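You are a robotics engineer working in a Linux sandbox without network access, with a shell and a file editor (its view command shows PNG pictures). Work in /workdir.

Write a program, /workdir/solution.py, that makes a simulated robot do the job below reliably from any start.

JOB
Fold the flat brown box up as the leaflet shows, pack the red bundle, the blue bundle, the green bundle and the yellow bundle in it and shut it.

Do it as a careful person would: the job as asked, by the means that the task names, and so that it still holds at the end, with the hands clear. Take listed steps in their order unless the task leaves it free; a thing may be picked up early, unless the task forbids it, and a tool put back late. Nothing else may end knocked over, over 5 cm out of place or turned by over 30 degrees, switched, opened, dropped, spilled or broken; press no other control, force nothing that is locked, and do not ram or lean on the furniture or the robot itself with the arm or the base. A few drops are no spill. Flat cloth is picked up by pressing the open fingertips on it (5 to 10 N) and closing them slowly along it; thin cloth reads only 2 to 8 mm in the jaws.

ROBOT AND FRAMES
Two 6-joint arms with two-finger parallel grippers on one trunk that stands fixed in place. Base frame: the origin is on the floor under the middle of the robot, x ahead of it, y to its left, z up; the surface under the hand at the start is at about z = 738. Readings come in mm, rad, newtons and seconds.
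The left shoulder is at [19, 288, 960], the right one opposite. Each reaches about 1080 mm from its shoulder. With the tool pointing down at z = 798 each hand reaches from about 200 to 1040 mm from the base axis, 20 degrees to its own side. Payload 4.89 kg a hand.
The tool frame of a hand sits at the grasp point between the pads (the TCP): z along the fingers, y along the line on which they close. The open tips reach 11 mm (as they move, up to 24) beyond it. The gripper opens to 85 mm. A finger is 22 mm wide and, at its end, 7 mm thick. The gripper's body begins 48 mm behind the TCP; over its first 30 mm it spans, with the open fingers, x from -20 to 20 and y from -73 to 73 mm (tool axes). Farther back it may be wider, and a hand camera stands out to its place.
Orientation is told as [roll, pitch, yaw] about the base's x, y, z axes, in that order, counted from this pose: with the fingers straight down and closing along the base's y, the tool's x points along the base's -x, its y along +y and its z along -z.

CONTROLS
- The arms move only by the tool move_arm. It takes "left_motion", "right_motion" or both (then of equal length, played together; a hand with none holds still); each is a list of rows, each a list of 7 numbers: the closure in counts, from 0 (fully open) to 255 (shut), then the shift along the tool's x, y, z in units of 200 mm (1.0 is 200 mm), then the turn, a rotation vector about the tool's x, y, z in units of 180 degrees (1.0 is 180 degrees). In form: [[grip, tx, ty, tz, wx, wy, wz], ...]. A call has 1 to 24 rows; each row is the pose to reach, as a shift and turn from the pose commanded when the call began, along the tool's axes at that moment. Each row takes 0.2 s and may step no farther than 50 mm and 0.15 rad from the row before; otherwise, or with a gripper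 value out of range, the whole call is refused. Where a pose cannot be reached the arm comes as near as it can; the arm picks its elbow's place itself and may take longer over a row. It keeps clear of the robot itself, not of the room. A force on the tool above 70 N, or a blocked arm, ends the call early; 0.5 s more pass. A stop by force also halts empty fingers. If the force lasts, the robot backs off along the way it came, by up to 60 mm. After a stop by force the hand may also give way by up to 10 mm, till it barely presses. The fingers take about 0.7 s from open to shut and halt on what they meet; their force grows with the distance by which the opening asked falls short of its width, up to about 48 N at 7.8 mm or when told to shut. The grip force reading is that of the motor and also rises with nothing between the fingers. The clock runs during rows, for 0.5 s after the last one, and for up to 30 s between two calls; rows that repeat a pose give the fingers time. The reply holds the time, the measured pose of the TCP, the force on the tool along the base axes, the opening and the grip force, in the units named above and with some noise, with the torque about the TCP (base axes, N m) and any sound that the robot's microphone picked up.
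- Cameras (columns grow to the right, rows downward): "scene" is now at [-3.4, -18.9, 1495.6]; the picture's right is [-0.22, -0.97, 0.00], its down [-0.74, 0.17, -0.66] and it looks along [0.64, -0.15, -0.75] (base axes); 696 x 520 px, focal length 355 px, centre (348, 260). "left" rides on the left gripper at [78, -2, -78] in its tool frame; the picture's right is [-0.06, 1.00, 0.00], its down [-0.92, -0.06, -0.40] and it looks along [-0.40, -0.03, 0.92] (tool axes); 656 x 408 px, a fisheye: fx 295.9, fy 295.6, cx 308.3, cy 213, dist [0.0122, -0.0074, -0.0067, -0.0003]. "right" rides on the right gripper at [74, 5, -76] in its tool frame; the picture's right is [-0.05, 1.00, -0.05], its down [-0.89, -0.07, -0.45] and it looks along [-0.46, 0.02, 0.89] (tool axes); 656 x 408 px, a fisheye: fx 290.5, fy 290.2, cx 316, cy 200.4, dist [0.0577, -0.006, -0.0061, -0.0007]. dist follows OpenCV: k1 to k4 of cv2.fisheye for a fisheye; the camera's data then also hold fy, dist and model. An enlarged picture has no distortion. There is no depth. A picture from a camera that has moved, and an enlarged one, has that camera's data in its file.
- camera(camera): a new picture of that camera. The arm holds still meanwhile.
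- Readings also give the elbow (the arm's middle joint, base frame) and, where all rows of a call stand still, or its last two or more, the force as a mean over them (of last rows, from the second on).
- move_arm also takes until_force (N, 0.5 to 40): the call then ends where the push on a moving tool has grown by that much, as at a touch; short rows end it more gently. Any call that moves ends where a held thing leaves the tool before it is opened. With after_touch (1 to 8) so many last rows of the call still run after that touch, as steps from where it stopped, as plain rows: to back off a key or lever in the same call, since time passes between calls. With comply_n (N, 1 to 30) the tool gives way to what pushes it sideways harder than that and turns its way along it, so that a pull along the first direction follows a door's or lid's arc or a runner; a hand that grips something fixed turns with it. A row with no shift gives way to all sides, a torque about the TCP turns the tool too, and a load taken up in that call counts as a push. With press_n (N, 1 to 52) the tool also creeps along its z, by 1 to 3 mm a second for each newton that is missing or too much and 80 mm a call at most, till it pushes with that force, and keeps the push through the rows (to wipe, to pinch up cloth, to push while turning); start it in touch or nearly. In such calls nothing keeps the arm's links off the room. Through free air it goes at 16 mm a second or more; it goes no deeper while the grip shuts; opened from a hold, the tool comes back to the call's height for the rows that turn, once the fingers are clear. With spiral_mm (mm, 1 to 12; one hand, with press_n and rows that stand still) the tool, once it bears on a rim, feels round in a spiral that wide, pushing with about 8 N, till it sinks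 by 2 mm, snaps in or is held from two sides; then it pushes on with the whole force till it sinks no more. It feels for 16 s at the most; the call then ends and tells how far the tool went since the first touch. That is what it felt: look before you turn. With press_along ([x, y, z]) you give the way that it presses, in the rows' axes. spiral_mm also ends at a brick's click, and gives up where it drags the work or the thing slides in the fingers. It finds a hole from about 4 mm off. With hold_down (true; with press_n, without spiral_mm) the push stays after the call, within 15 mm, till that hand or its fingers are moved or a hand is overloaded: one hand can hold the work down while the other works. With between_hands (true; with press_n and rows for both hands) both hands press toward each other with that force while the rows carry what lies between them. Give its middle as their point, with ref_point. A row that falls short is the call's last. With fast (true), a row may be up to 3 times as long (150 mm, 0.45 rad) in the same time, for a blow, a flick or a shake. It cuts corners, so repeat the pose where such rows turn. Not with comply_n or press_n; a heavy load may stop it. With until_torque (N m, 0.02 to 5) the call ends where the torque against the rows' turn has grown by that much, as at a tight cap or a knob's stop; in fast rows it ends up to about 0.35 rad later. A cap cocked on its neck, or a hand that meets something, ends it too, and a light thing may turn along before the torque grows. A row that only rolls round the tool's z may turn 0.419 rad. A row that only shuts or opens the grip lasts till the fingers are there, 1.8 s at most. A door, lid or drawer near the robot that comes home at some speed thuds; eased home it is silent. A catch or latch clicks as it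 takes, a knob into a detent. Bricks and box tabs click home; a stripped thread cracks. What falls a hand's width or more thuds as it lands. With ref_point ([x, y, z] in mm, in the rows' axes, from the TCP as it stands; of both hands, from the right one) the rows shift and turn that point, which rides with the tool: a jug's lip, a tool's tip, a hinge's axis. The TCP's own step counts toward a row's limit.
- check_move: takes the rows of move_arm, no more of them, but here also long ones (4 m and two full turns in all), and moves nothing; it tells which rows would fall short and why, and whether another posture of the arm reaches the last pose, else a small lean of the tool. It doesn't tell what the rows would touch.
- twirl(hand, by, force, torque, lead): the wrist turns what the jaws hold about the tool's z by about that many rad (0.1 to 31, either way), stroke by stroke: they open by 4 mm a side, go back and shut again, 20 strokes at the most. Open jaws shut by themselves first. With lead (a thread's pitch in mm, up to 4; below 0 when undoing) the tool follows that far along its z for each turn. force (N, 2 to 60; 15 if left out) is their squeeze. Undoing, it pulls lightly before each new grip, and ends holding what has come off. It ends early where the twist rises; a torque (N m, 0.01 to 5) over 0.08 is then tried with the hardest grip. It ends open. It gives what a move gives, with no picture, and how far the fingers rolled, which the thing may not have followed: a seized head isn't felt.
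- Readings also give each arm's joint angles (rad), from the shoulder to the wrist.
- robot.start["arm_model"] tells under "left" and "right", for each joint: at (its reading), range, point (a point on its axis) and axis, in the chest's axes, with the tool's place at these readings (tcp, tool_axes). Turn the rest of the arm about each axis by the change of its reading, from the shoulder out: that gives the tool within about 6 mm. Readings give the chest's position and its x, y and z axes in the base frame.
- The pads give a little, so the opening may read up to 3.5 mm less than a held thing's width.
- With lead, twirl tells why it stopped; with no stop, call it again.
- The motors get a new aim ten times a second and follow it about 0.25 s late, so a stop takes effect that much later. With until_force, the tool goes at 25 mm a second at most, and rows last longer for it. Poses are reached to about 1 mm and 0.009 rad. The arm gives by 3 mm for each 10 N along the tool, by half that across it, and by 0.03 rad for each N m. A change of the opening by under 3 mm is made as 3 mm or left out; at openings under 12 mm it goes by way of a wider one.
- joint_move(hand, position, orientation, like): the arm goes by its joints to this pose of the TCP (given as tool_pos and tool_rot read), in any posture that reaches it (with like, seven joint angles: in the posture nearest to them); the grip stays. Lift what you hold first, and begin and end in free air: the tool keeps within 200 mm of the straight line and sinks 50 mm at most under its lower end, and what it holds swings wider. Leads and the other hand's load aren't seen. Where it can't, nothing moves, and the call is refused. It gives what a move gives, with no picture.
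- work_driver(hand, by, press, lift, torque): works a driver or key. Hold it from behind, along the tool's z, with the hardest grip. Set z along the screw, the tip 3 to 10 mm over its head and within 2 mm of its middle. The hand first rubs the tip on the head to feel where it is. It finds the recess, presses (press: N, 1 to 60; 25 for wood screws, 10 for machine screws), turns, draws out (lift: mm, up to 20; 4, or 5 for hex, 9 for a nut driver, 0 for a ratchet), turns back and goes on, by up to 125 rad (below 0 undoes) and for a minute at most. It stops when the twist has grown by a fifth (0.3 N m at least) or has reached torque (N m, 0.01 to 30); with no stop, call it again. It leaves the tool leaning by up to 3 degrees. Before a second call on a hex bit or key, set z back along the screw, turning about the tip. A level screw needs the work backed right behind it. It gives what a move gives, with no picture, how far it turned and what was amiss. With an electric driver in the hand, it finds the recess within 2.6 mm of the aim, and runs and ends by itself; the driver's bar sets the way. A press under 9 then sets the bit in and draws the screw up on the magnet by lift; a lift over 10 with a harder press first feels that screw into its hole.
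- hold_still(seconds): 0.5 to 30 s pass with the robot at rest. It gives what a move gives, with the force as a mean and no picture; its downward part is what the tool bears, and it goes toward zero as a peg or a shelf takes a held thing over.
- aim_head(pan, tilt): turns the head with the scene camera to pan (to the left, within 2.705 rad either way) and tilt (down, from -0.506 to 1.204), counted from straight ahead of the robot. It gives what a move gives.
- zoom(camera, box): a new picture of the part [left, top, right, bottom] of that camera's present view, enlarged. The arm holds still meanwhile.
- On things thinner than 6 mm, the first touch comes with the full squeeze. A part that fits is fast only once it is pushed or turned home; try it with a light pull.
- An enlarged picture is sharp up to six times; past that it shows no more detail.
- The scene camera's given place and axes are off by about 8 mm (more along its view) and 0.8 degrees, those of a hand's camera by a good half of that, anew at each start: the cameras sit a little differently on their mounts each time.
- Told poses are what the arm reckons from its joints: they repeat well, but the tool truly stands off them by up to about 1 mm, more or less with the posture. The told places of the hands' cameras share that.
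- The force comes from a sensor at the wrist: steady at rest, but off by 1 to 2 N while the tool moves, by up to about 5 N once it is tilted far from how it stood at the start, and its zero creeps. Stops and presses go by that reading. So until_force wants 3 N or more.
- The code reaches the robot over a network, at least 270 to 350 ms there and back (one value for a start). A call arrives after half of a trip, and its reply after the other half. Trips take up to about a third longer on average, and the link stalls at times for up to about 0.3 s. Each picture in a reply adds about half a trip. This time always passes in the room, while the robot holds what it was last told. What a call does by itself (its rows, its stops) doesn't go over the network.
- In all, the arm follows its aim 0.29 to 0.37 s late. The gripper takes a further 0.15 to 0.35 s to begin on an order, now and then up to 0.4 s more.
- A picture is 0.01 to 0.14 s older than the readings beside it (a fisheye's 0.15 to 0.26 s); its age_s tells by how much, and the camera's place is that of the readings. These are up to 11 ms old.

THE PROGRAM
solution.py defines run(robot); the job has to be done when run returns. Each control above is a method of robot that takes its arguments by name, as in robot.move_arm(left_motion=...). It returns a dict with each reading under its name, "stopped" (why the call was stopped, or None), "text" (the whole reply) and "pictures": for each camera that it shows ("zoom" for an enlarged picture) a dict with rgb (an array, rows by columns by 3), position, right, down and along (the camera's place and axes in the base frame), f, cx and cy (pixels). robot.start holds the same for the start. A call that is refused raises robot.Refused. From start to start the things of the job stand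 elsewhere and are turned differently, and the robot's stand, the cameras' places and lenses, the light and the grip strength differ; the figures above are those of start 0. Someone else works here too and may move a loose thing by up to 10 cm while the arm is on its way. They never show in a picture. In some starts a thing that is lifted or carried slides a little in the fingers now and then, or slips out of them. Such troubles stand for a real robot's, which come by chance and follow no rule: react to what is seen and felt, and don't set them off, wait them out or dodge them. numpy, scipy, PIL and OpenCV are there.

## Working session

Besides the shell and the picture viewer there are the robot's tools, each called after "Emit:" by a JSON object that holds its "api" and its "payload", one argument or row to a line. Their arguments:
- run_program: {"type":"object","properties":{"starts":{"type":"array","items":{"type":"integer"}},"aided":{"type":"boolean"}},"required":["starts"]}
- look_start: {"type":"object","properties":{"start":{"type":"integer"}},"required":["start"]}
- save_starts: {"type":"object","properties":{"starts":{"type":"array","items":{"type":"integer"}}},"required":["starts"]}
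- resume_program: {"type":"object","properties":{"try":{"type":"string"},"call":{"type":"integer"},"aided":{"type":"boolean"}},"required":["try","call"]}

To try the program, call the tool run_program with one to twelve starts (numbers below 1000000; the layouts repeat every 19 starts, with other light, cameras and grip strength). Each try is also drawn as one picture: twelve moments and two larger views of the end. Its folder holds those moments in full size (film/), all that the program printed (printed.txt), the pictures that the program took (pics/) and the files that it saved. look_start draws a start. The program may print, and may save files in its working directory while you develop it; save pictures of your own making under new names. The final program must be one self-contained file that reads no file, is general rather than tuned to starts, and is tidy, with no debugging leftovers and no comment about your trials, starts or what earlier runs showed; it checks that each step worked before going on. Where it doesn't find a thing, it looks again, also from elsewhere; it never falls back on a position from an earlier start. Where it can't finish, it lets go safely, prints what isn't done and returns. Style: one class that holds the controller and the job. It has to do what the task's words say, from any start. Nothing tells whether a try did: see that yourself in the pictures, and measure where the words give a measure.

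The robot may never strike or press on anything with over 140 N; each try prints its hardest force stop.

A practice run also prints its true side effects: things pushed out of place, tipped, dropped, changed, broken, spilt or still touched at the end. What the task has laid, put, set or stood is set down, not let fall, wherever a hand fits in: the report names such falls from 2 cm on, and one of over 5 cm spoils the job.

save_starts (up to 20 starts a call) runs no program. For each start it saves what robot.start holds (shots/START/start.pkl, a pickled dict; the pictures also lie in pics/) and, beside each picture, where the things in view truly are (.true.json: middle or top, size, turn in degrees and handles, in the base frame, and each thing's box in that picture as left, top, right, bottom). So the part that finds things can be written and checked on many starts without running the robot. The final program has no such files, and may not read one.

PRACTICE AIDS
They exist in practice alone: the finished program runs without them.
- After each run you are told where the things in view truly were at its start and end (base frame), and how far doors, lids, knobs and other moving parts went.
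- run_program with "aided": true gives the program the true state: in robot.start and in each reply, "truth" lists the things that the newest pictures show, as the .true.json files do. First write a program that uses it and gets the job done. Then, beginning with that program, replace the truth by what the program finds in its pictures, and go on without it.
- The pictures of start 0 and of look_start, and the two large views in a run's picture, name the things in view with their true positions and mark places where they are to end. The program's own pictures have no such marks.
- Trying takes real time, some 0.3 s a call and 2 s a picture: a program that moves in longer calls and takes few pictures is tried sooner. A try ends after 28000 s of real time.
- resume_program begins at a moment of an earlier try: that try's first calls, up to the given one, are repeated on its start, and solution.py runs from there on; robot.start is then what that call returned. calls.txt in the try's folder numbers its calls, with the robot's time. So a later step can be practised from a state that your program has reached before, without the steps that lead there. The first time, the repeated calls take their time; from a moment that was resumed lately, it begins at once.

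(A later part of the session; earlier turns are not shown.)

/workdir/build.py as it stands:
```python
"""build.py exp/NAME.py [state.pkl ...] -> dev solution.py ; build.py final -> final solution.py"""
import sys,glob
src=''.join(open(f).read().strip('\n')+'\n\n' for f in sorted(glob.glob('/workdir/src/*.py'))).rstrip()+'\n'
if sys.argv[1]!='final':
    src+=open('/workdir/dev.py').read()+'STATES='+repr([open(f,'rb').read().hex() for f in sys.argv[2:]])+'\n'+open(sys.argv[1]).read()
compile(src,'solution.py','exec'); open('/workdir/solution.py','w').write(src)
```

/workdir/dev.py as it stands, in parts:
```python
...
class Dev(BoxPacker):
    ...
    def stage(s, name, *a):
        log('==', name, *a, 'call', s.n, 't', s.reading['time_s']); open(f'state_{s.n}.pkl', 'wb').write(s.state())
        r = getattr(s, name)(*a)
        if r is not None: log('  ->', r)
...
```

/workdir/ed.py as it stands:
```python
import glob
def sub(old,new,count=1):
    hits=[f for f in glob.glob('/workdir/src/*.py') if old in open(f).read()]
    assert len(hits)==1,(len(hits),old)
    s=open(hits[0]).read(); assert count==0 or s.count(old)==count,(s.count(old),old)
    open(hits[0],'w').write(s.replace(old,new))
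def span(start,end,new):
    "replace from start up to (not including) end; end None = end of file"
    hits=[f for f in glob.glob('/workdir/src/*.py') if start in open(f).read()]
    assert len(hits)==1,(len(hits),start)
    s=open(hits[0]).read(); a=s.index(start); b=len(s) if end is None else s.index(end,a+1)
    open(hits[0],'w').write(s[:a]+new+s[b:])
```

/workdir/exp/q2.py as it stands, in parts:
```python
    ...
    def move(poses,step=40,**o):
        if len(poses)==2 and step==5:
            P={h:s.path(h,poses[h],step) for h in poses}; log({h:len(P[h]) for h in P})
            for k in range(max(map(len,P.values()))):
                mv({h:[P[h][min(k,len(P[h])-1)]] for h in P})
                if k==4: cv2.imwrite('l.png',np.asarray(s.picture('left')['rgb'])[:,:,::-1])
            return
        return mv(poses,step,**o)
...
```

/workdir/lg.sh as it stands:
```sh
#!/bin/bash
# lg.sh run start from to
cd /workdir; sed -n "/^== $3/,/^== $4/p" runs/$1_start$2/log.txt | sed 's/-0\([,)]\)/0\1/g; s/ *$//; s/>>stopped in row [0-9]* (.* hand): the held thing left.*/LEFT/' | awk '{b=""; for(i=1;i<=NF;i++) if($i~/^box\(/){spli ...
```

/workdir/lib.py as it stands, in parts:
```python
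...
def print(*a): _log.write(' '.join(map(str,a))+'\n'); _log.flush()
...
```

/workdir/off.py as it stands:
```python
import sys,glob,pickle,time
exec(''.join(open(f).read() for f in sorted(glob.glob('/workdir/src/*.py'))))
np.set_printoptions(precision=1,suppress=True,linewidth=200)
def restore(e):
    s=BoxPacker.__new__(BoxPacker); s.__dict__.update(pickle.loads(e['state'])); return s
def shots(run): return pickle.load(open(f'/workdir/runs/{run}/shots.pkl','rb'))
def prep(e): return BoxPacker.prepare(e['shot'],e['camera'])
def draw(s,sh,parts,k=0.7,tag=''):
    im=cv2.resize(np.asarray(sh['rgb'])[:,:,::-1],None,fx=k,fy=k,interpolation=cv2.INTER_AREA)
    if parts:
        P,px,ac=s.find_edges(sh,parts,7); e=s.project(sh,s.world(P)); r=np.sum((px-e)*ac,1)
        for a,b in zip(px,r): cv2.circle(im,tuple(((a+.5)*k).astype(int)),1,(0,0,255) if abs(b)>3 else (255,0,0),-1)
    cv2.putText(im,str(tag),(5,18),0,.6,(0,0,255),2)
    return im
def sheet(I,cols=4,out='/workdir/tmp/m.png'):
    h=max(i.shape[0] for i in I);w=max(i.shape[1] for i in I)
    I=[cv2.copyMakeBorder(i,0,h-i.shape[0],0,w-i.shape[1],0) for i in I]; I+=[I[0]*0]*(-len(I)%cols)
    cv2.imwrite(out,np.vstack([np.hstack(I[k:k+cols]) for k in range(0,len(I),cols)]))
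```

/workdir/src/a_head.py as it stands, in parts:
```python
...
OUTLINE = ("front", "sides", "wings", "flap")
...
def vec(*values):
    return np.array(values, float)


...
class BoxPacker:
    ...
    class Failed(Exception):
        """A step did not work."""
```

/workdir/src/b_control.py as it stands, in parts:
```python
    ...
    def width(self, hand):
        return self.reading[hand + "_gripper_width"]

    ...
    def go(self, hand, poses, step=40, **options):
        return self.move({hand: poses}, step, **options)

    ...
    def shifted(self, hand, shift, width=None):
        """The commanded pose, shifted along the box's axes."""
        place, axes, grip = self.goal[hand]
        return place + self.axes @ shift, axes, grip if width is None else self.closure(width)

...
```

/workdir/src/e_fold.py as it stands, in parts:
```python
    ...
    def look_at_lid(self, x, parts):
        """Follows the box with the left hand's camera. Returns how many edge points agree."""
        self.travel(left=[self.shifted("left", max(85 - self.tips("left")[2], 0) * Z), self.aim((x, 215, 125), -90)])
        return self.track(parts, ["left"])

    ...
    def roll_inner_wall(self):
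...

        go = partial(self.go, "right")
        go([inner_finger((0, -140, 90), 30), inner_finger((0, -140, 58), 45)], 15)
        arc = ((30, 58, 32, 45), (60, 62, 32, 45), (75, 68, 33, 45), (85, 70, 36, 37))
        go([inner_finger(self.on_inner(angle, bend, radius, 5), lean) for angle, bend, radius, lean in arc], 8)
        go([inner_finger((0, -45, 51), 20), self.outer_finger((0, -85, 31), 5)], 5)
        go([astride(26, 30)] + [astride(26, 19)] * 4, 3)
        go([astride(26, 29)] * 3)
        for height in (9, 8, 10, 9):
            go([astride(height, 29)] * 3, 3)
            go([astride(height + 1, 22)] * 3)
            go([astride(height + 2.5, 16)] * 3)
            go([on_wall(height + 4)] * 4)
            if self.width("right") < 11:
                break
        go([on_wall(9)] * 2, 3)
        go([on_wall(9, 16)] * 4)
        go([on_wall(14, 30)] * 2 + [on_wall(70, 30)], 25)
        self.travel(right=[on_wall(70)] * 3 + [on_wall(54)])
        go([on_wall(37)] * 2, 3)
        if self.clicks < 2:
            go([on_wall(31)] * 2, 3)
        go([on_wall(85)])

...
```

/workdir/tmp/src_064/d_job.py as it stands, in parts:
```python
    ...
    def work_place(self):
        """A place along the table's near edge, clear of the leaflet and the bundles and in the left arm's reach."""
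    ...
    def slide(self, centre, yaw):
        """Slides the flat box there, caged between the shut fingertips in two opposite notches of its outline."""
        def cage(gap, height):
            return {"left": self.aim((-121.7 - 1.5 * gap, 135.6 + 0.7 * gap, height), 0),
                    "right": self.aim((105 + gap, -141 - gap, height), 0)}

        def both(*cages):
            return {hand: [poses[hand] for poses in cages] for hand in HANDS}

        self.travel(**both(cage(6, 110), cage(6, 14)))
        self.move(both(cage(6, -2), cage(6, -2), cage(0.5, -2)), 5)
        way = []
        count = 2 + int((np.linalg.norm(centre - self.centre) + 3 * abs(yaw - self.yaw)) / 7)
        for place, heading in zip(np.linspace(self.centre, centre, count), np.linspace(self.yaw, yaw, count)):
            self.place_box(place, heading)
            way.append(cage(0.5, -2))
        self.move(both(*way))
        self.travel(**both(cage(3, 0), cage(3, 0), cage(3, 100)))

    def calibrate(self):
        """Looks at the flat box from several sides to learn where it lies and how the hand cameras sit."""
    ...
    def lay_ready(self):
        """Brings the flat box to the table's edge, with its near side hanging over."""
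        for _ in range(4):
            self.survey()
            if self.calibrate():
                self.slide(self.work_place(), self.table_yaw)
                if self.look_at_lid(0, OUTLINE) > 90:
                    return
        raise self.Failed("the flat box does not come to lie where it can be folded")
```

Emit:
{"api": "run_program", "payload": {
  "starts": [104,109],
  "aided": true
}}

```text
start 104: the program ran to its end; ended at 67 s after 34 calls; force stops 0; side effects: none; picture: runs/065_start104/film.png
truly, at the start (base frame, mm): flat brown box middle [584.0, 182.0, 750.0], turned 10.0 degrees; red bundle middle [619.0, -87.0, 761.0], turned 84.0 degrees; flat brown box inside top [584.0, 183.0, 751.0], turned 10.0 degrees; blue bundle middle [808.0, -213.0, 761.0], turned 20.0 degrees; green bundle middle [677.0, -206.0, 761.0], turned -11.0 degrees; yellow bundle middle [587.0, -245.0, 761.0], turned 69.0 degrees; flat brown box back wall middle [566.0, 283.0, 750.0], turned to -0.0 degrees (shut 90.0, open 0.0); flat brown box left side middle [468.0, 160.0, 750.0], turned to 0.0 degrees (shut 90.0, open 0.0); flat brown box right side middle [701.0, 203.0, 750.0], turned to 0.0 degrees (shut 90.0, open 0.0); flat brown box left back ear middle [450.0, 261.0, 750.0], turned to 0.0 degrees (shut 90.0, open 0.0); flat brown box front wall middle [603.0, 80.0, 750.0], turned to -0.0 degrees (shut 90.0, open 0.0); flat brown box right back ear middle [682.0, 304.0, 750.0], turned to 0.0 degrees (shut 90.0, open 0.0); flat brown box wall top middle [607.0, 56.0, 750.0], turned to -0.0 degrees (shut 90.0, open 0.0); flat brown box lid middle [548.0, 380.0, 750.0], turned to 0.0 degrees (shut 90.0, open 0.0); leaflet middle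 [838.0, 175.0, 881.0], turned -77.0 degrees; flat brown box left front ear middle [487.0, 57.0, 750.0], turned to -0.0 degrees (shut 90.0, open 0.0)
truly, at the end (base frame, mm): flat brown box middle [505.0, 166.0, 750.0], turned 11.0 degrees; red bundle middle [619.0, -87.0, 761.0], turned 84.0 degrees; flat brown box inside top [504.0, 168.0, 752.0], turned 11.0 degrees; blue bundle middle [808.0, -213.0, 761.0], turned 20.0 degrees; green bundle middle [677.0, -206.0, 761.0], turned -11.0 degrees; yellow bundle middle [587.0, -245.0, 761.0], turned 69.0 degrees; flat brown box right front ear middle [640.0, 84.0, 750.0], turned to -0.0 degrees (shut 90.0, open 0.0); flat brown box lid middle [468.0, 364.0, 750.0], turned to 0.0 degrees (shut 90.0, open 0.0); flat brown box inner wall middle [533.0, 16.0, 750.0], turned to 0.0 degrees (shut 90.0, open 0.0); flat brown box wall top middle [528.0, 40.0, 750.0], turned to 0.0 degrees (shut 90.0, open 0.0); flat brown box front wall middle [524.0, 65.0, 750.0], turned to -0.0 degrees (shut 90.0, open 0.0); flat brown box lid flap middle [451.0, 456.0, 750.0], turned to 0.0 degrees (shut 90.0, open 0.0); flat brown box left lid wing middle [361.0, 347.0, 750.0], turned to 0.0 degrees (shut 90.0, open 0.0); flat brown box back wall middle [486.0, 268.0, 750.0], turned to 0.0 degrees (shut 90.0, open 0.0); flat brown box right lid wing middle [574.0, 387.0, 750.0], turned to 0.0 degrees (shut 90.0, open 0.0); flat brown box right side middle [621.0, 188.0, 750.0], turned to 0.0 degrees (shut 90.0, open 0.0)
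truly, parts that move: flat brown box back wall turns from 90 (shut) to 0 (open) degrees: -0 at the start, -0 to -0 on the way, 0 at the end; flat brown box left side turns from 90 (shut) to 0 (open) degrees: 0 at the start, 0 to 0 on the way, -0 at the end; flat brown box right side turns from 90 (shut) to 0 (open) degrees: 0 at the start, 0 to 0 on the way, 0 at the end; flat brown box left back ear turns from 90 (shut) to 0 (open) degrees: 0 at the start, -0.1 to 0 on the way, -0.1 at the end; flat brown box front wall turns from 90 (shut) to 0 (open) degrees: -0 at the start, -0 to -0 on the way, -0 at the end; flat brown box right back ear turns from 90 (shut) to 0 (open) degrees: 0 at the start, 0 to 0 on the way, 0 at the end; flat brown box wall top turns from 90 (shut) to 0 (open) degrees: -0 at the start, -0 to -0 on the way, 0 at the end; flat brown box lid turns from 90 (shut) to 0 (open) degrees: 0 at the start, 0 to 0 on the way, 0 at the end

start 109: the program ran to its end; ended at 67 s after 34 calls; force stops 0; side effects: none; picture: runs/065_start109/film.png
truly, at the start (base frame, mm): flat brown box middle [554.0, 92.0, 733.0], turned 18.0 degrees; red bundle middle [566.0, -379.0, 744.0], turned -30.0 degrees; flat brown box inside top [553.0, 93.0, 734.0], turned 18.0 degrees; blue bundle middle [508.0, -165.0, 744.0], turned 94.0 degrees; green bundle middle [696.0, -401.0, 744.0], turned 43.0 degrees; yellow bundle middle [473.0, -354.0, 744.0], turned 136.0 degrees; flat brown box front wall middle [586.0, -6.0, 733.0], turned to -0.0 degrees (shut 90.0, open 0.0); flat brown box wall top middle [594.0, -30.0, 733.0], turned to -0.0 degrees (shut 90.0, open 0.0); flat brown box inner wall middle [602.0, -53.0, 733.0],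 turned to 0.0 degrees (shut 90.0, open 0.0); flat brown box left side middle [442.0, 55.0, 733.0], turned to 0.0 degrees (shut 90.0, open 0.0); flat brown box left front ear middle [475.0, -45.0, 733.0], turned to -0.0 degrees (shut 90.0, open 0.0); flat brown box right side middle [666.0, 129.0, 733.0], turned to 0.0 degrees (shut 90.0, open 0.0); flat brown box back wall middle [522.0, 190.0, 733.0], turned to -0.0 degrees (shut 90.0, open 0.0); flat brown box right front ear middle [699.0, 28.0, 733.0], turned to -0.0 degrees (shut 90.0, open 0.0); flat brown box left back ear middle [410.0, 153.0, 733.0], turned to 0.0 degrees (shut 90.0, open 0.0); flat brown box right back ear middle [634.0, 226.0, 733.0], turned to 0.0 degrees (shut 90.0, open 0.0)
truly, at the end (base frame, mm): flat brown box middle [490.0, 94.0, 733.0], turned -1.0 degrees; red bundle middle [566.0, -379.0, 744.0], turned -30.0 degrees; flat brown box inside top [490.0, 96.0, 734.0], turned -1.0 degrees; blue bundle middle [508.0, -165.0, 744.0], turned 94.0 degrees; green bundle middle [696.0, -401.0, 744.0], turned 43.0 degrees; yellow bundle middle [473.0, -354.0, 744.0], turned 136.0 degrees; flat brown box right front ear middle [606.0, -13.0, 733.0], turned to 0.0 degrees (shut 90.0, open 0.0); flat brown box lid middle [493.0, 295.0, 733.0], turned to 0.0 degrees (shut 90.0, open 0.0); flat brown box inner wall middle [487.0, -58.0, 733.0], turned to 0.0 degrees (shut 90.0, open 0.0); flat brown box wall top middle [488.0, -34.0, 733.0], turned to 0.0 degrees (shut 90.0, open 0.0); flat brown box front wall middle [488.0, -9.0, 733.0], turned to -0.0 degrees (shut 90.0, open 0.0); flat brown box lid flap middle [495.0, 389.0, 733.0], turned to 0.0 degrees (shut 90.0, open 0.0); flat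 brown box right lid wing middle [602.0, 296.0, 733.0], turned to 0.0 degrees (shut 90.0, open 0.0); flat brown box back wall middle [492.0, 197.0, 733.0], turned to 0.0 degrees (shut 90.0, open 0.0); flat brown box left lid wing middle [385.0, 300.0, 733.0], turned to -0.0 degrees (shut 90.0, open 0.0); flat brown box right side middle [608.0, 92.0, 733.0], turned to 0.0 degrees (shut 90.0, open 0.0)
truly, parts that move: flat brown box front wall turns from 90 (shut) to 0 (open) degrees: -0 at the start, -0 to -0 on the way, -0 at the end; flat brown box wall top turns from 90 (shut) to 0 (open) degrees: -0 at the start, -0 to -0 on the way, 0 at the end; flat brown box inner wall turns from 90 (shut) to 0 (open) degrees: 0 at the start, 0 to 0 on the way, 0 at the end; flat brown box left side turns from 90 (shut) to 0 (open) degrees: 0 at the start, 0 to 0 on the way, 0 at the end; flat brown box left front ear turns from 90 (shut) to 0 (open) degrees: -0 at the start, -0 to -0 on the way, -0 at the end; flat brown box right side turns from 90 (shut) to 0 (open) degrees: 0 at the start, 0 to 0 on the way, 0 at the end; flat brown box back wall turns from 90 (shut) to 0 (open) degrees: -0 at the start, -0 to -0 on the way, 0 at the end; flat brown box right front ear turns from 90 (shut) to 0 (open) degrees: -0 at the start, -0 to -0 on the way, 0 at the end
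```

```bash
cd /workdir && for n in 104 109; do tail -16 runs/065_start$n/log.txt | cut -c1-130; done; ./lg.sh 060 53 lay_ready fold_sides 140 | tail -9
```

```text
  search 0.73  box(7.9,-0.1,-0.6)+0.6
  fit ['l', 'l', 'l', 'r', 'r', 'r'] [249, 239, 319, 361, 361, 248]  box(0.1,0.0,-0.6)+0.0
 22 l(-132,139,14)F(1,-0,0)w0 r(111,-147,14)F(0,-0,0)w0  box(0.1,0.1,-0.6)+0.0  
{'left': 7, 'right': 7}
 23 l(-131,140,10)F(0,0,-0)w0 r(111,-148,10)F(-0,0,0)w0  box(0.1,0.1,-0.6)+0.0  
 24 l(-131,140,6)F(0,-1,1)w0 r(111,-148,6)F(0,-0,0)w0  box(0.1,0.1,-0.6)+0.0  
 25 l(-131,140,2)F(0,0,0)w0 r(112,-147,2)F(0,0,0)w0  box(0.1,0.1,-0.6)+0.0  
 26 l(-131,140,0)F(-2,1,7)w0 r(112,-147,-1)F(-0,1,1)w0  box(0.1,0.1,-0.6)+0.0  
 27 l(-131,140,0)F(-2,1,7)w0 r(112,-147,-1)F(-0,0,2)w0  box(0.1,0.1,-0.6)+0.0  
 29 l(-127,138,0)F(-2,1,8)w0 r(109,-144,-1)F(1,-0,3)w0  box(0.1,0.1,-0.6)+0.0  
 30 l(-122,136,-0)F(-2,1,7)w0 r(106,-142,-1)F(1,-1,2)w0  box(0.1,0.1,-0.6)+0.0  
 31 l(-122,136,-2)F(-0,0,1)w0 r(107,-141,-1)F(2,-0,3)w0  box(3.3,0.1,-0.6)-0.5  
 32 l(-127,139,100)F(0,-0,-1)w0 r(108,-144,100)F(0,0,-0)w0  box(3.3,0.1,0.4)-0.5  
 33 l(1,215,125)F(-0,-0,0)w0  box(3.3,0.2,0.4)-0.5  
  fit ['l'] [154]  box(0.8,-0.0,0.4)+0.1
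END call 34 t 66.3 {}
  search 0.60  box(3.1,-10.5,-0.7)-0.3
  fit ['l', 'l', 'l', 'r', 'r', 'r'] [173, 298, 288, 278, 300, 171]  box(0.5,-0.2,-0.7)-0.1
 22 l(-130,139,13)F(-0,0,-0)w0 r(110,-148,14)F(-0,0,0)w0  box(0.4,-0.2,-0.7)+0.0  
{'left': 7, 'right': 7}
 23 l(-130,140,9)F(0,0,1)w0 r(110,-148,10)F(0,-0,1)w0  box(0.4,-0.2,-0.7)+0.0  
 24 l(-130,140,5)F(0,0,0)w0 r(111,-147,6)F(0,-0,1)w0  box(0.4,-0.2,-0.7)+0.0  
 25 l(-131,140,2)F(0,0,0)w0 r(111,-147,2)F(0,-0,1)w0  box(0.4,-0.2,-0.7)+0.0  
 26 l(-131,140,-0)F(-2,1,6)w0 r(111,-147,-1)F(-1,-0,4)w0  box(0.4,-0.2,-0.7)+0.0  
 27 l(-131,140,-0)F(-1,1,6)w0 r(111,-147,-1)F(-1,-0,4)w0  box(0.4,-0.2,-0.7)+0.0  
 29 l(-126,138,-0)F(-19,13,64)w0 r(109,-145,-0)F(2,-1,4)w0  box(0.4,-0.2,-0.7)+0.0  
 30 l(-123,136,-0)F(-1,0,7)w0 r(106,-143,-0)F(2,-2,5)w0  box(0.4,-0.2,-0.7)+0.0  
 31 l(-122,136,-2)F(0,-0,-0)w0 r(107,-141,-1)F(4,1,6)w0  box(0.3,0.6,-0.7)+0.8  
 32 l(-127,138,100)F(0,1,-0)w0 r(108,-144,100)F(0,0,0)w0  box(0.1,0.3,-0.7)+0.7  
 33 l(1,215,125)F(-0,-0,0)w0  box(0.1,0.3,-0.7)+0.7  
  fit ['l'] [156]  box(-0.1,-1.1,-0.7)-0.0
END call 34 t 66.3 {}
fit ['l', 'l', 'l', 'r', 'r', 'r'] [157, 212, 239, 269, 242, 160] box(0.2,-0.4,0.9)-0.1
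22 l(-131,141,13)F(0,1,1)w0 r(111,-146,14)F(0,0,0)w0 
23 l(-127,138,-2)F(-14,6,3)w0 r(106,-142,1)F(1,-2,4)w0 
24 l(-126,112,-2)F(0,0,2)w0 r(147,-120,1)F(3,2,5)w0 box(17.3,3.0,0.9)+11.1
25 l(-121,137,-2)F(0,0,1)w0 r(106,-142,1)F(3,2,5)w0 box(0.4,3.7,0.9)+0.9
26 l(-125,138,100)F(0,1,1)w0 r(108,-143,101)F(0,0,0)w0 
27 l(1,215,124)F(0,0,0)w0 
fit ['l'] [149] box(0.4,-0.2,0.9)+0.1
== fold_sides call 28 t 66.8
```

```bash
cd /workdir && cat > tmp/e.py <<'EOF'
from ed import *
sub("self.move(both(cage(6, -2), cage(6, -2), cage(0.5, -2)), 5)","self.move(both(cage(6, 1.5), cage(0.5, 1.5), cage(0.5, 1.5), cage(0.5, -1.2)), 5)")
sub("way.append(cage(0.5, -2))","way.append(cage(0.5, -1.2))")
sub("both(cage(3, 0), cage(3, 0), cage(3, 100))","both(cage(0.5, 1.5), cage(3, 1.5), cage(3, 1.5), cage(3, 100))")
span('''            if self.calibrate():''','''        raise self.Failed("the flat box does not come''','''            try:
                if self.calibrate():
                    self.slide(self.work_place(), self.table_yaw)
                    if self.look_at_lid(0, OUTLINE) > 90:
                        return
            except self.Failed as trouble:
                print(f"Looking for the flat box again: {trouble}")
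''')
EOF
./py tmp/e.py; for n in 100 105 107; do echo $n; awk '{printf "%s%s ", ($3=="s"?substr($4,1,1):"?"), ($4=="camera"||$4=="hold_still"?$1:"")}' runs/064_start$n/calls.txt | sed 's/m /./g'; echo; done; echo 106;  awk '{printf "%s%s ", ($3=="s"?substr($4,1,1):"?"), ($4=="camera"||$4=="hold_still"?$1:"")}' runs/064_start106/calls.txt | sed 's/m /./g'
```

```text
100
.a c3 z ..c7 .c9 .c11 .....c17 .c19 .c21 .a c24 z ..c28 .c30 .c32 .....c38 .c40 .c42 .....c48 .....c54 .....h60 ..c63 ...h67 ..c70 ......h77 ..c80 ...h84 ..c87 ...h91 ....h96 .........c106 c107 ...h111 ......h118 ....c123 .....h129 ..c132 ..h135 ...h139 ...........................h167 ........c176 ....h181 ..c184 ...h188 ..c191 .....h197 ..c200 ...h204 ............h217 .....c223 .c225 .c227 .....c233 ......c240 .c242 .c244 .....c250 ......c257 .c259 .c261 .....c267 ......c274 .c276 .c278 .....c284 ......c291 ..........h302 ..h305 c306 .
105
.a c3 z ..c7 .c9 .c11 .....c17 .c19 .c21 ......c28 .....c34 .....h40 ..c43 ...h47 ..c50 .....h56 ..c59 ...h63 ..c66 ...h70 ....h75 .........c85 c86 ...h90 ......h97 ....c102 .....h108 ..c111 ..h114 ...h118 ...................................................................h186 ........c195 .....h201 ..c204 ...h208 ..c211 .....h217 ..c220 ...h224 ............h237 .....c243 .c245 .c247 .c249 .c251 .....c257 ......c264 .c266 .c268 .....c274 ......c281 .c283 .c285 .....c291 ......c298 .c300 .c302 .....c308 ......c315 ..........h326 ..h329 c330 .
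107
.a c3 z ..c7 .c9 .c11 .....c17 .c19 .c21 ......c28 .....c34 .....h40 ..c43 ...h47 ..c50 .....h56 ..c59 ...h63 ..c66 ...h70 ....h75 .........c85 c86 ...h90 ......h97 ....c102 .....h108 ..c111 ..h114 ...h118 ..............................h149 ........c158 .....h164 ..c167 ...h171 ..c174 .....h180 ..c183 ...h187 ............h200 .....c206 .c208 .c210 .....c216 ......c223 .c225 .c227 .....c233 ......c240 .c242 .c244 .....c250 ......c257 .c259 .c261 .....c267 ......c274 ..........h285 ..h288 c289 .
106
.a c3 z ..c7 .c9 .c11 .....c17 .c19 .c21 .....c27 .....c33 .....h39 ..c42 ...h46 ..c49 ....h54 ..c57 ...h61 ..c64 ...h68 ....h73 .........c83 c84 ...h88 ......h95 ....c100 ....h105 ..c108 ..h111 ...h115 ........................h140 ........c149 ....h154 ..c157 ...h161 ..c164 ....h169 ..c172 ...h176 ............h189 ....c194 .c196 .c198 .....c204 ......c211 .c213 .c215 .....c221 ......c228 .c230 .c232 .....c238 ......c245 .c247 .c249 .....c255 ......c262 ..........h273 ..h276 c277 .
```

```bash
cd /workdir; cat > exp/q3.py <<'EOF'
def main(s):
    for k in ('lay_ready','fold_sides','fold_ears','raise_front','crease_wall_top','roll_inner_wall'):
        s.stage(k)
EOF
python3 build.py exp/q3.py
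```

```text
(no output)
```

Emit:
{"api": "run_program", "payload": {
  "starts": [100,105],
  "aided": true
}}

```text
start 100: the program ran to its end; ended at 414 s after 157 calls; force stops 0; side effects: flat box is still touched; picture: runs/066_start100/film.png
truly, at the start (base frame, mm): flat brown box middle [625.0, 21.0, 732.0], turned 8.0 degrees; red bundle middle [653.0, -383.0, 742.0], turned 166.0 degrees; flat brown box inside top [625.0, 23.0, 733.0], turned 8.0 degrees; blue bundle middle [521.0, -325.0, 742.0], turned 164.0 degrees; green bundle middle [636.0, -217.0, 742.0], turned -110.0 degrees; yellow bundle middle [752.0, -312.0, 742.0], turned -8.0 degrees; flat brown box back wall middle [610.0, 124.0, 732.0], turned to -0.0 degrees (shut 90.0, open 0.0); flat brown box right side middle [742.0, 38.0, 732.0], turned to 0.0 degrees (shut 90.0, open 0.0); flat brown box right back ear middle [727.0, 139.0, 732.0], turned to 0.0 degrees (shut 90.0, open 0.0); flat brown box left side middle [508.0, 5.0, 732.0], turned to 0.0 degrees (shut 90.0, open 0.0); flat brown box left back ear middle [494.0, 107.0, 732.0], turned to 0.0 degrees (shut 90.0, open 0.0); flat brown box lid middle [597.0, 221.0, 732.0], turned to 0.0 degrees (shut 90.0, open 0.0); flat brown box front wall middle [639.0, -81.0, 732.0], turned to -0.0 degrees (shut 90.0, open 0.0); flat brown box right lid wing middle [704.0, 239.0, 732.0], turned to 0.0 degrees (shut 90.0, open 0.0); flat brown box wall top middle [643.0, -106.0, 732.0], turned to -0.0 degrees (shut 90.0, open 0.0); flat brown box right front ear middle [756.0, -66.0, 732.0], turned to -0.0 degrees (shut 90.0, open 0.0)
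truly, at the end (base frame, mm): flat brown box middle [578.0, 55.0, 732.0], turned -1.0 degrees; red bundle middle [653.0, -383.0, 742.0], turned 166.0 degrees; flat brown box inside top [578.0, 57.0, 733.0], turned -1.0 degrees; blue bundle middle [521.0, -325.0, 742.0], turned 164.0 degrees; green bundle middle [636.0, -217.0, 742.0], turned -110.0 degrees; yellow bundle middle [752.0, -312.0, 742.0], turned -8.0 degrees; flat brown box wall top middle [576.0, -23.0, 775.0], turned to 84.9 degrees (shut 90.0, open 0.0); flat brown box back wall middle [580.0, 159.0, 732.0], turned to 0.0 degrees (shut 90.0, open 0.0); flat brown box right back ear middle [652.0, 132.0, 754.0], turned to 91.1 degrees (shut 90.0, open 0.0); flat brown box left back ear middle [507.0, 134.0, 753.0], turned to 91.6 degrees (shut 90.0, open 0.0); flat brown box inner wall middle [577.0, -19.0, 754.0], turned to 94.1 degrees (shut 90.0, open 0.0); flat brown box front wall middle [576.0, -26.0, 753.0], turned to 89.3 degrees (shut 90.0, open 0.0); flat brown box right side middle [675.0, 54.0, 753.0], turned to 88.9 degrees (shut 90.0, open 0.0); flat brown box left side middle [481.0, 57.0, 753.0], turned to 89.6 degrees (shut 90.0, open 0.0); flat brown box left front ear middle [507.0, -22.0, 753.0], turned to 89.5 degrees (shut 90.0, open 0.0); flat brown box right front ear middle [646.0, -24.0, 754.0], turned to 89.5 degrees (shut 90.0, open 0.0)
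truly, parts that move: flat brown box back wall turns from 90 (shut) to 0 (open) degrees: -0 at the start, -0 to -0 on the way, 0 at the end; flat brown box right side turns from 90 (shut) to 0 (open) degrees: 0 at the start, 0 to 146 on the way, 88.9 at the end; flat brown box right back ear turns from 90 (shut) to 0 (open) degrees: 0 at the start, -27.8 to 153.6 on the way, 91.1 at the end; flat brown box left side turns from 90 (shut) to 0 (open) degrees: 0 at the start, 0 to 149.5 on the way, 89.6 at the end; flat brown box left back ear turns from 90 (shut) to 0 (open) degrees: 0 at the start, -40.6 to 154.6 on the way, 91.6 at the end; flat brown box lid turns from 90 (shut) to 0 (open) degrees: 0 at the start, 0 to 0 on the way, -0 at the end; flat brown box front wall turns from 90 (shut) to 0 (open) degrees: -0 at the start, -0 to 90.7 on the way, 89.3 at the end; flat brown box right lid wing turns from 90 (shut) to 0 (open) degrees: 0 at the start, 0 to 0 on the way, 0 at the end

start 105: the program ran to its end; ended at 469 s after 175 calls; force stops 0; side effects: flat box is still touched; picture: runs/066_start105/film.png
truly, at the start (base frame, mm): flat brown box middle [593.0, -93.0, 751.0], turned 9.0 degrees; red bundle middle [713.0, -368.0, 762.0], turned -67.0 degrees; flat brown box inside top [593.0, -91.0, 753.0], turned 9.0 degrees; blue bundle middle [419.0, -400.0, 762.0], turned -2.0 degrees; green bundle middle [430.0, -269.0, 762.0], turned -172.0 degrees; yellow bundle middle [514.0, -344.0, 762.0], turned -156.0 degrees; flat brown box back wall middle [577.0, 9.0, 751.0], turned to -0.0 degrees (shut 90.0, open 0.0); flat brown box left back ear middle [461.0, -10.0, 751.0], turned to 0.0 degrees (shut 90.0, open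 0.0); flat brown box lid middle [562.0, 106.0, 751.0], turned to 0.0 degrees (shut 90.0, open 0.0); flat brown box right back ear middle [693.0, 27.0, 751.0], turned to 0.0 degrees (shut 90.0, open 0.0); flat brown box left lid wing middle [454.0, 92.0, 751.0], turned to 0.0 degrees (shut 90.0, open 0.0); flat brown box left side middle [476.0, -111.0, 751.0], turned to 0.0 degrees (shut 90.0, open 0.0); flat brown box right lid wing middle [668.0, 126.0, 751.0], turned to 0.0 degrees (shut 90.0, open 0.0); flat brown box right side middle [710.0, -75.0, 751.0], turned to 0.0 degrees (shut 90.0, open 0.0); flat brown box lid flap middle [547.0, 198.0, 751.0], turned to 0.0 degrees (shut 90.0, open 0.0); flat brown box front wall middle [609.0, -195.0, 751.0], turned to -0.0 degrees (shut 90.0, open 0.0)
truly, at the end (base frame, mm): flat brown box middle [505.0, 30.0, 751.0], turned -8.0 degrees; red bundle middle [713.0, -368.0, 762.0], turned -67.0 degrees; flat brown box inside top [505.0, 31.0, 753.0], turned -8.0 degrees; blue bundle middle [419.0, -400.0, 762.0], turned -2.0 degrees; green bundle middle [430.0, -269.0, 762.0], turned -172.0 degrees; yellow bundle middle [514.0, -344.0, 762.0], turned -156.0 degrees; flat brown box inner wall middle [493.0, -57.0, 798.0], turned to 52.1 degrees (shut 90.0, open 0.0); flat brown box back wall middle [519.0, 132.0, 751.0], turned to 0.0 degrees (shut 90.0, open 0.0); flat brown box wall top middle [490.0, -77.0, 788.0], turned to 57.5 degrees (shut 90.0, open 0.0); flat brown box left back ear middle [443.0, 117.0, 774.0], turned to 91.4 degrees (shut 90.0, open 0.0); flat brown box right back ear middle [589.0, 96.0, 775.0], turned to 91.2 degrees (shut 90.0, open 0.0); flat brown box front wall middle [492.0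, -65.0, 768.0], turned to 50.3 degrees (shut 90.0, open 0.0); flat brown box left side middle [408.0, 43.0, 773.0], turned to 87.5 degrees (shut 90.0, open 0.0); flat brown box right side middle [602.0, 16.0, 773.0], turned to 85.9 degrees (shut 90.0, open 0.0); flat brown box right front ear middle [564.0, -59.0, 775.0], turned to 87.0 degrees (shut 90.0, open 0.0); flat brown box left front ear middle [424.0, -39.0, 774.0], turned to 87.2 degrees (shut 90.0, open 0.0)
truly, parts that move: flat brown box back wall turns from 90 (shut) to 0 (open) degrees: -0 at the start, -0 to -0 on the way, 0 at the end; flat brown box left back ear turns from 90 (shut) to 0 (open) degrees: 0 at the start, -31.5 to 154.1 on the way, 91.4 at the end; flat brown box lid turns from 90 (shut) to 0 (open) degrees: 0 at the start, 0 to 0 on the way, -0 at the end; flat brown box right back ear turns from 90 (shut) to 0 (open) degrees: 0 at the start, -25.6 to 154 on the way, 91.2 at the end; flat brown box left lid wing turns from 90 (shut) to 0 (open) degrees: 0 at the start, -0.1 to 0 on the way, -0 at the end; flat brown box left side turns from 90 (shut) to 0 (open) degrees: 0 at the start, -0.9 to 147.4 on the way, 87.5 at the end; flat brown box right lid wing turns from 90 (shut) to 0 (open) degrees: 0 at the start, 0 to 0 on the way, 0 at the end; flat brown box right side turns from 90 (shut) to 0 (open) degrees: 0 at the start, 0 to 145.2 on the way, 85.9 at the end
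```

```bash
cd /workdir && grep -E "search|fit" runs/066_start100/log.txt | head -8 | cut -c1-120; for n in 100 105; do grep -B7 "== fold_sides" runs/066_start$n/log.txt | head -4| cut -c1-110; done; ./lg.sh 066 105 crease_wall_top END 130; ./lg.sh 066 100 roll_inner END 130
```

```text
  search 0.67  box(300.8,85.5,-8.0)+8.0
  fit ['s'] [86]  box(306.4,91.1,-8.0)+9.7
  search 0.39  box(286.5,80.4,15.1)+9.7
  fit ['l', 'l', 'l', 'r', 'r', 'r'] [65, 97, 92, 64, 56, 64]  box(288.7,78.5,15.1)+9.7
  search 0.94  box(-4.8,-9.8,15.1)-1.0
  fit ['s'] [338]  box(-3.4,-8.4,15.1)-0.4
  search 0.74  box(-2.7,-3.6,0.2)-0.5
  fit ['l', 'l', 'l', 'r', 'r', 'r'] [232, 317, 350, 334, 340, 192]  box(-0.0,0.4,0.2)-0.0
  fit ['l', 'l', 'l', 'r', 'r', 'r'] [232, 317, 350, 334, 340, 192]  box(-0.0,0.4,0.2)-0.0
 43 l(-131,140,13)F(0,0,0)w0 r(110,-146,13)F(-0,1,0)w0  box(-0.0,0.5,0.2)-0.1  
 44 l(-122,136,0)F(-0,1,3)w0 r(106,-141,0)F(0,0,3)w0  box(-0.0,0.5,0.2)-0.1  
 45 l(-122,136,-1)F(0,-0,-0)w0 r(106,-142,0)F(2,-0,4)w0  box(3.1,-0.4,0.2)-0.9  
  fit ['l', 'l', 'l', 'r', 'r', 'r'] [155, 220, 265, 212, 247, 100]  box(1.1,0.7,0.1)+0.3
 50 l(-130,140,14)F(0,1,-0)w0 r(111,-147,14)F(-1,0,-0)w0  box(1.1,0.7,0.1)+0.2  
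 51 l(-122,137,-1)F(0,1,-0)w0 r(106,-141,-1)F(1,-0,1)w0  box(1.1,0.7,0.1)+0.2  
 52 l(-123,136,-1)F(0,0,-1)w0 r(105,-142,-0)F(0,-1,0)w0  box(1.6,-1.7,0.1)+0.2  
== crease_wall_top call 142 t 387.3
143 r(-1,-108,40)F(-1,0,-1)w3 fw=53 box(-0.1,1.9,0.1)-0.0
144 r(0,-120,20)F(-2,-3,8)w3 iw=10 top=90 fw=18 
145 r(0,-120,18)F(-2,-3,6)w3 top=93 
146 r(-1,-117,88)F(1,0,0)w30 iw=1 top=50 fw=36 
== roll_inner_wall call 146 t 403.8
147 r(-1,-157,42)F(-1,2,-2)w34 
148 r(-1,-73,48)F(0,-1,-1)w34 top=65 fw=85 
149 r(-1,-68,35)F(-2,0,5)w34 top=88 iw=19 fw=91 nfe=93 ffe=95 fs=89 
150 r(0,-73,30)F(0,6,7)w22 top=97 iw=40 fw=88 nfe=90 ffe=90 ns=90 
151 r(0,-70,28)F(1,0,5)w30 iw=33 
152 r(0,-68,14)F(-1,1,11)w34 iw=59 
153 r(0,-70,17)F(-1,5,16)w28 
154 r(0,-73,19)F(-1,5,16)w19 
155 r(0,-73,19)F(-1,12,12)w19 iw=61 
156 r(0,-70,9)F(1,0,2)w29 iw=56 
157 r(0,-71,9)F(0,5,0)w23 iw=62 
158 r(-1,-71,9)F(3,16,-1)w22 
159 r(-1,-72,9)F(1,19,-3)w22 iw=66 top=93 
160 r(0,-70,11)F(0,2,1)w30 iw=61 top=89 
161 r(-1,-72,10)F(0,4,0)w23 iw=68 
162 r(-1,-73,11)F(0,2,0)w20 iw=74  LEFT
163 r(-1,-73,11)F(-3,7,0)w20 
164 r(-1,-74,11)F(-3,13,-4)w19 top=85 iw=78 
165 r(0,-70,10)F(0,0,3)w30 iw=68 top=83 
166 r(0,-72,11)F(-1,2,-1)w23 iw=73 top=86 
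167 r(0,-74,10)F(-1,6,0)w19 top=84 iw=80 box(0.7,0.8,0.1)-0.4
168 r(0,-75,11)F(-1,12,-3)w17 top=80 iw=87 
169 r(0,-75,11)F(-3,8,2)w17 
170 r(0,-75,9)F(1,8,-1)w18 iw=90 top=78 
171 r(0,-78,70)F(0,1,0)w30 
172 r(0,-78,54)F(0,0,-1)w0 
173 r(0,-77,44)F(-2,-1,17)w0 iw=59 top=63 fw=53 nfe=88 
174 r(1,-77,44)F(-4,-2,30)w0 
175 r(0,-78,85)F(0,0,0)w0 iw=52 top=58 fw=50 ns=88 fs=86 ffe=87 
END call 175 t 468.4 {'fs': 86, 'fbe': 91, 'ffe': 87, 'ns': 88, 'nbe': 92, 'nfe': 88, 'iw': 52, 'top': 58, 'fw': 50}
== roll_inner_wall call 141 t 379.4
142 r(0,-157,42)F(0,0,1)w34 box(0.9,1.1,0.2)-0.1
143 r(0,-73,48)F(-1,-3,1)w34 top=68 fw=82 
144 r(0,-68,35)F(-1,1,6)w34 top=97 iw=12 fw=89 nfe=90 ffe=92 fs=90 ns=90 
145 r(0,-73,29)F(-1,3,3)w21 iw=46 ffe=90  LEFT
146 r(0,-74,29)F(1,3,6)w19 iw=50 
147 r(0,-70,26)F(0,1,2)w29 top=94 iw=41 
148 r(-1,-69,10)F(0,4,3)w29 iw=54 top=97 
149 r(-1,-71,9)F(1,6,0)w24 iw=61 
150 r(-1,-75,10)F(1,5,-1)w16 iw=93 top=76 
151 r(-1,-78,10)F(-1,3,-3)w9 iw=109 top=71 
152 r(-1,-78,10)F(-4,1,5)w9 
153 r(0,-78,8)F(0,0,1)w16 iw=101 top=78 
154 r(-1,-79,69)F(0,0,0)w30 
155 r(0,-78,53)F(0,1,1)w0 
156 r(0,-78,46)F(-3,0,21)w0 top=85 iw=94  >>heard: click, click
157 r(-1,-78,85)F(-1,1,0)w0 
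END call 157 t 413.9 {'fs': 90, 'fbe': 91, 'ffe': 90, 'ns': 90, 'nbe': 92, 'nfe': 90, 'iw': 94, 'top': 85, 'fw': 89}
```

```bash
cd /workdir; cat > tmp/e.py <<'EOF'
from ed import *
sub('''        for height in (9, 8, 10, 9):''','''        for height in (9, 8, 10) * 3:''')
sub('''            if self.width("right") < 11:
                break
''','''            if self.width("right") > 11:
                go([self.shifted("right", vec(0, -3, 2))] * 15)
            if self.width("right") < 11:
                break
''')
EOF
./py tmp/e.py; cat > exp/q4.py <<'EOF'
def main(s):
    s.stage('roll_inner_wall')
EOF
python3 build.py exp/q4.py runs/066_start105/state_146.pkl; ./lg.sh 066 105 lay_ready fold_sides 120 | grep -E "search|fit|^2[2-7] " | head -12; cat > tmp/x.py <<'EOF'
from off import *
S=shots('066_start100'); e=S[0]; s=restore(S[1]); sh=prep(e)
a=draw(s,sh,OUTLINE,0.9); w=cv2.cvtColor(np.uint8(np.clip(sh['warmth']*160+40,0,255)),cv2.COLOR_GRAY2BGR)
sheet([a,cv2.resize(w,None,fx=.9,fy=.9)],2)
EOF
./py tmp/x.py
```

```text
search 1.00 box(-12.7,-11.3,12.0)-0.1
fit ['s'] [350] box(-14.2,-8.0,12.0)-0.4
search 0.70 box(2.0,-0.3,0.1)-0.3
fit ['l', 'l', 'l', 'r', 'r', 'r'] [242, 308, 323, 242, 291, 198] box(1.0,0.3,0.1)+0.1
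22 l(-131,139,14)F(0,0,0)w0 r(111,-147,14)F(0,0,0)w0 
23 l(-122,137,0)F(-1,1,4)w0 r(106,-141,-1)F(-1,0,-1)w0 
24 l(-106,102,0)F(1,-1,3)w0 r(140,-160,0)F(1,-1,1)w0 box(26.8,-27.3,0.1)+4.3
25 l(-123,136,-1)F(0,0,0)w0 r(108,-141,2)F(3,-3,5)w0 box(17.3,-17.6,0.1)+1.8
26 l(-127,138,100)F(0,0,-1)w0 r(108,-144,101)F(0,-1,-1)w0 
27 l(0,215,126)F(0,0,0)w0 
fit ['l'] [15] box(14.9,-9.5,0.1)+2.4
search 0.71 box(-1.4,-6.2,0.1)+0.3
```

Emit:
{"api": "resume_program", "payload": {
  "try": "066_start105",
  "call": 146,
  "aided": true
}}

```text
start 105: the program ran to its end; ended at 469 s after 26 calls; force stops 0; side effects: flat box is still touched; picture: runs/067_start105/film.png
truly, at the start (base frame, mm): flat brown box middle [593.0, -93.0, 751.0], turned 9.0 degrees; red bundle middle [713.0, -368.0, 762.0], turned -67.0 degrees; flat brown box inside top [593.0, -91.0, 753.0], turned 9.0 degrees; blue bundle middle [419.0, -400.0, 762.0], turned -2.0 degrees; green bundle middle [430.0, -269.0, 762.0], turned -172.0 degrees; yellow bundle middle [514.0, -344.0, 762.0], turned -156.0 degrees; flat brown box back wall middle [577.0, 9.0, 751.0], turned to -0.0 degrees (shut 90.0, open 0.0); flat brown box left back ear middle [461.0, -10.0, 751.0], turned to 0.0 degrees (shut 90.0, open 0.0); flat brown box lid middle [562.0, 106.0, 751.0], turned to 0.0 degrees (shut 90.0, open 0.0); flat brown box right back ear middle [693.0, 27.0, 751.0], turned to 0.0 degrees (shut 90.0, open 0.0); flat brown box left lid wing middle [454.0, 92.0, 751.0], turned to 0.0 degrees (shut 90.0, open 0.0); flat brown box left side middle [476.0, -111.0, 751.0], turned to 0.0 degrees (shut 90.0, open 0.0); flat brown box right lid wing middle [668.0, 126.0, 751.0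], turned to 0.0 degrees (shut 90.0, open 0.0); flat brown box right side middle [710.0, -75.0, 751.0], turned to 0.0 degrees (shut 90.0, open 0.0); flat brown box lid flap middle [547.0, 198.0, 751.0], turned to 0.0 degrees (shut 90.0, open 0.0); flat brown box front wall middle [609.0, -195.0, 751.0], turned to -0.0 degrees (shut 90.0, open 0.0)
truly, at the end (base frame, mm): flat brown box middle [505.0, 28.0, 751.0], turned -8.0 degrees; red bundle middle [713.0, -368.0, 762.0], turned -67.0 degrees; flat brown box inside top [505.0, 30.0, 753.0], turned -8.0 degrees; blue bundle middle [419.0, -400.0, 762.0], turned -2.0 degrees; green bundle middle [430.0, -269.0, 762.0], turned -172.0 degrees; yellow bundle middle [514.0, -344.0, 762.0], turned -156.0 degrees; flat brown box wall top middle [494.0, -49.0, 795.0], turned to 85.0 degrees (shut 90.0, open 0.0); flat brown box back wall middle [519.0, 131.0, 751.0], turned to 0.0 degrees (shut 90.0, open 0.0); flat brown box left back ear middle [444.0, 115.0, 773.0], turned to 91.4 degrees (shut 90.0, open 0.0); flat brown box right back ear middle [587.0, 95.0, 773.0], turned to 91.2 degrees (shut 90.0, open 0.0); flat brown box inner wall middle [494.0, -46.0, 774.0], turned to 94.0 degrees (shut 90.0, open 0.0); flat brown box front wall middle [493.0, -53.0, 773.0], turned to 89.3 degrees (shut 90.0, open 0.0); flat brown box left side middle [409.0, 42.0, 773.0], turned to 89.7 degrees (shut 90.0, open 0.0); flat brown box right side middle [601.0, 15.0, 773.0], turned to 88.9 degrees (shut 90.0, open 0.0); flat brown box left front ear middle [425.0, -39.0, 773.0], turned to 89.5 degrees (shut 90.0, open 0.0); flat brown box right front ear middle [563.0, -59.0, 773.0], turned to 89.5 degrees (shut 90.0, open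 0.0)
truly, parts that move: flat brown box back wall turns from 90 (shut) to 0 (open) degrees: -0 at the start, -0 to -0 on the way, 0 at the end; flat brown box left back ear turns from 90 (shut) to 0 (open) degrees: 0 at the start, -31.5 to 154.1 on the way, 91.4 at the end; flat brown box lid turns from 90 (shut) to 0 (open) degrees: 0 at the start, 0 to 0 on the way, -0 at the end; flat brown box right back ear turns from 90 (shut) to 0 (open) degrees: 0 at the start, -25.6 to 154 on the way, 91.2 at the end; flat brown box left lid wing turns from 90 (shut) to 0 (open) degrees: 0 at the start, -0.1 to 0 on the way, -0 at the end; flat brown box left side turns from 90 (shut) to 0 (open) degrees: 0 at the start, -0.9 to 147.4 on the way, 89.7 at the end; flat brown box right lid wing turns from 90 (shut) to 0 (open) degrees: 0 at the start, 0 to 0 on the way, 0 at the end; flat brown box right side turns from 90 (shut) to 0 (open) degrees: 0 at the start, 0 to 145.2 on the way, 88.9 at the end
```

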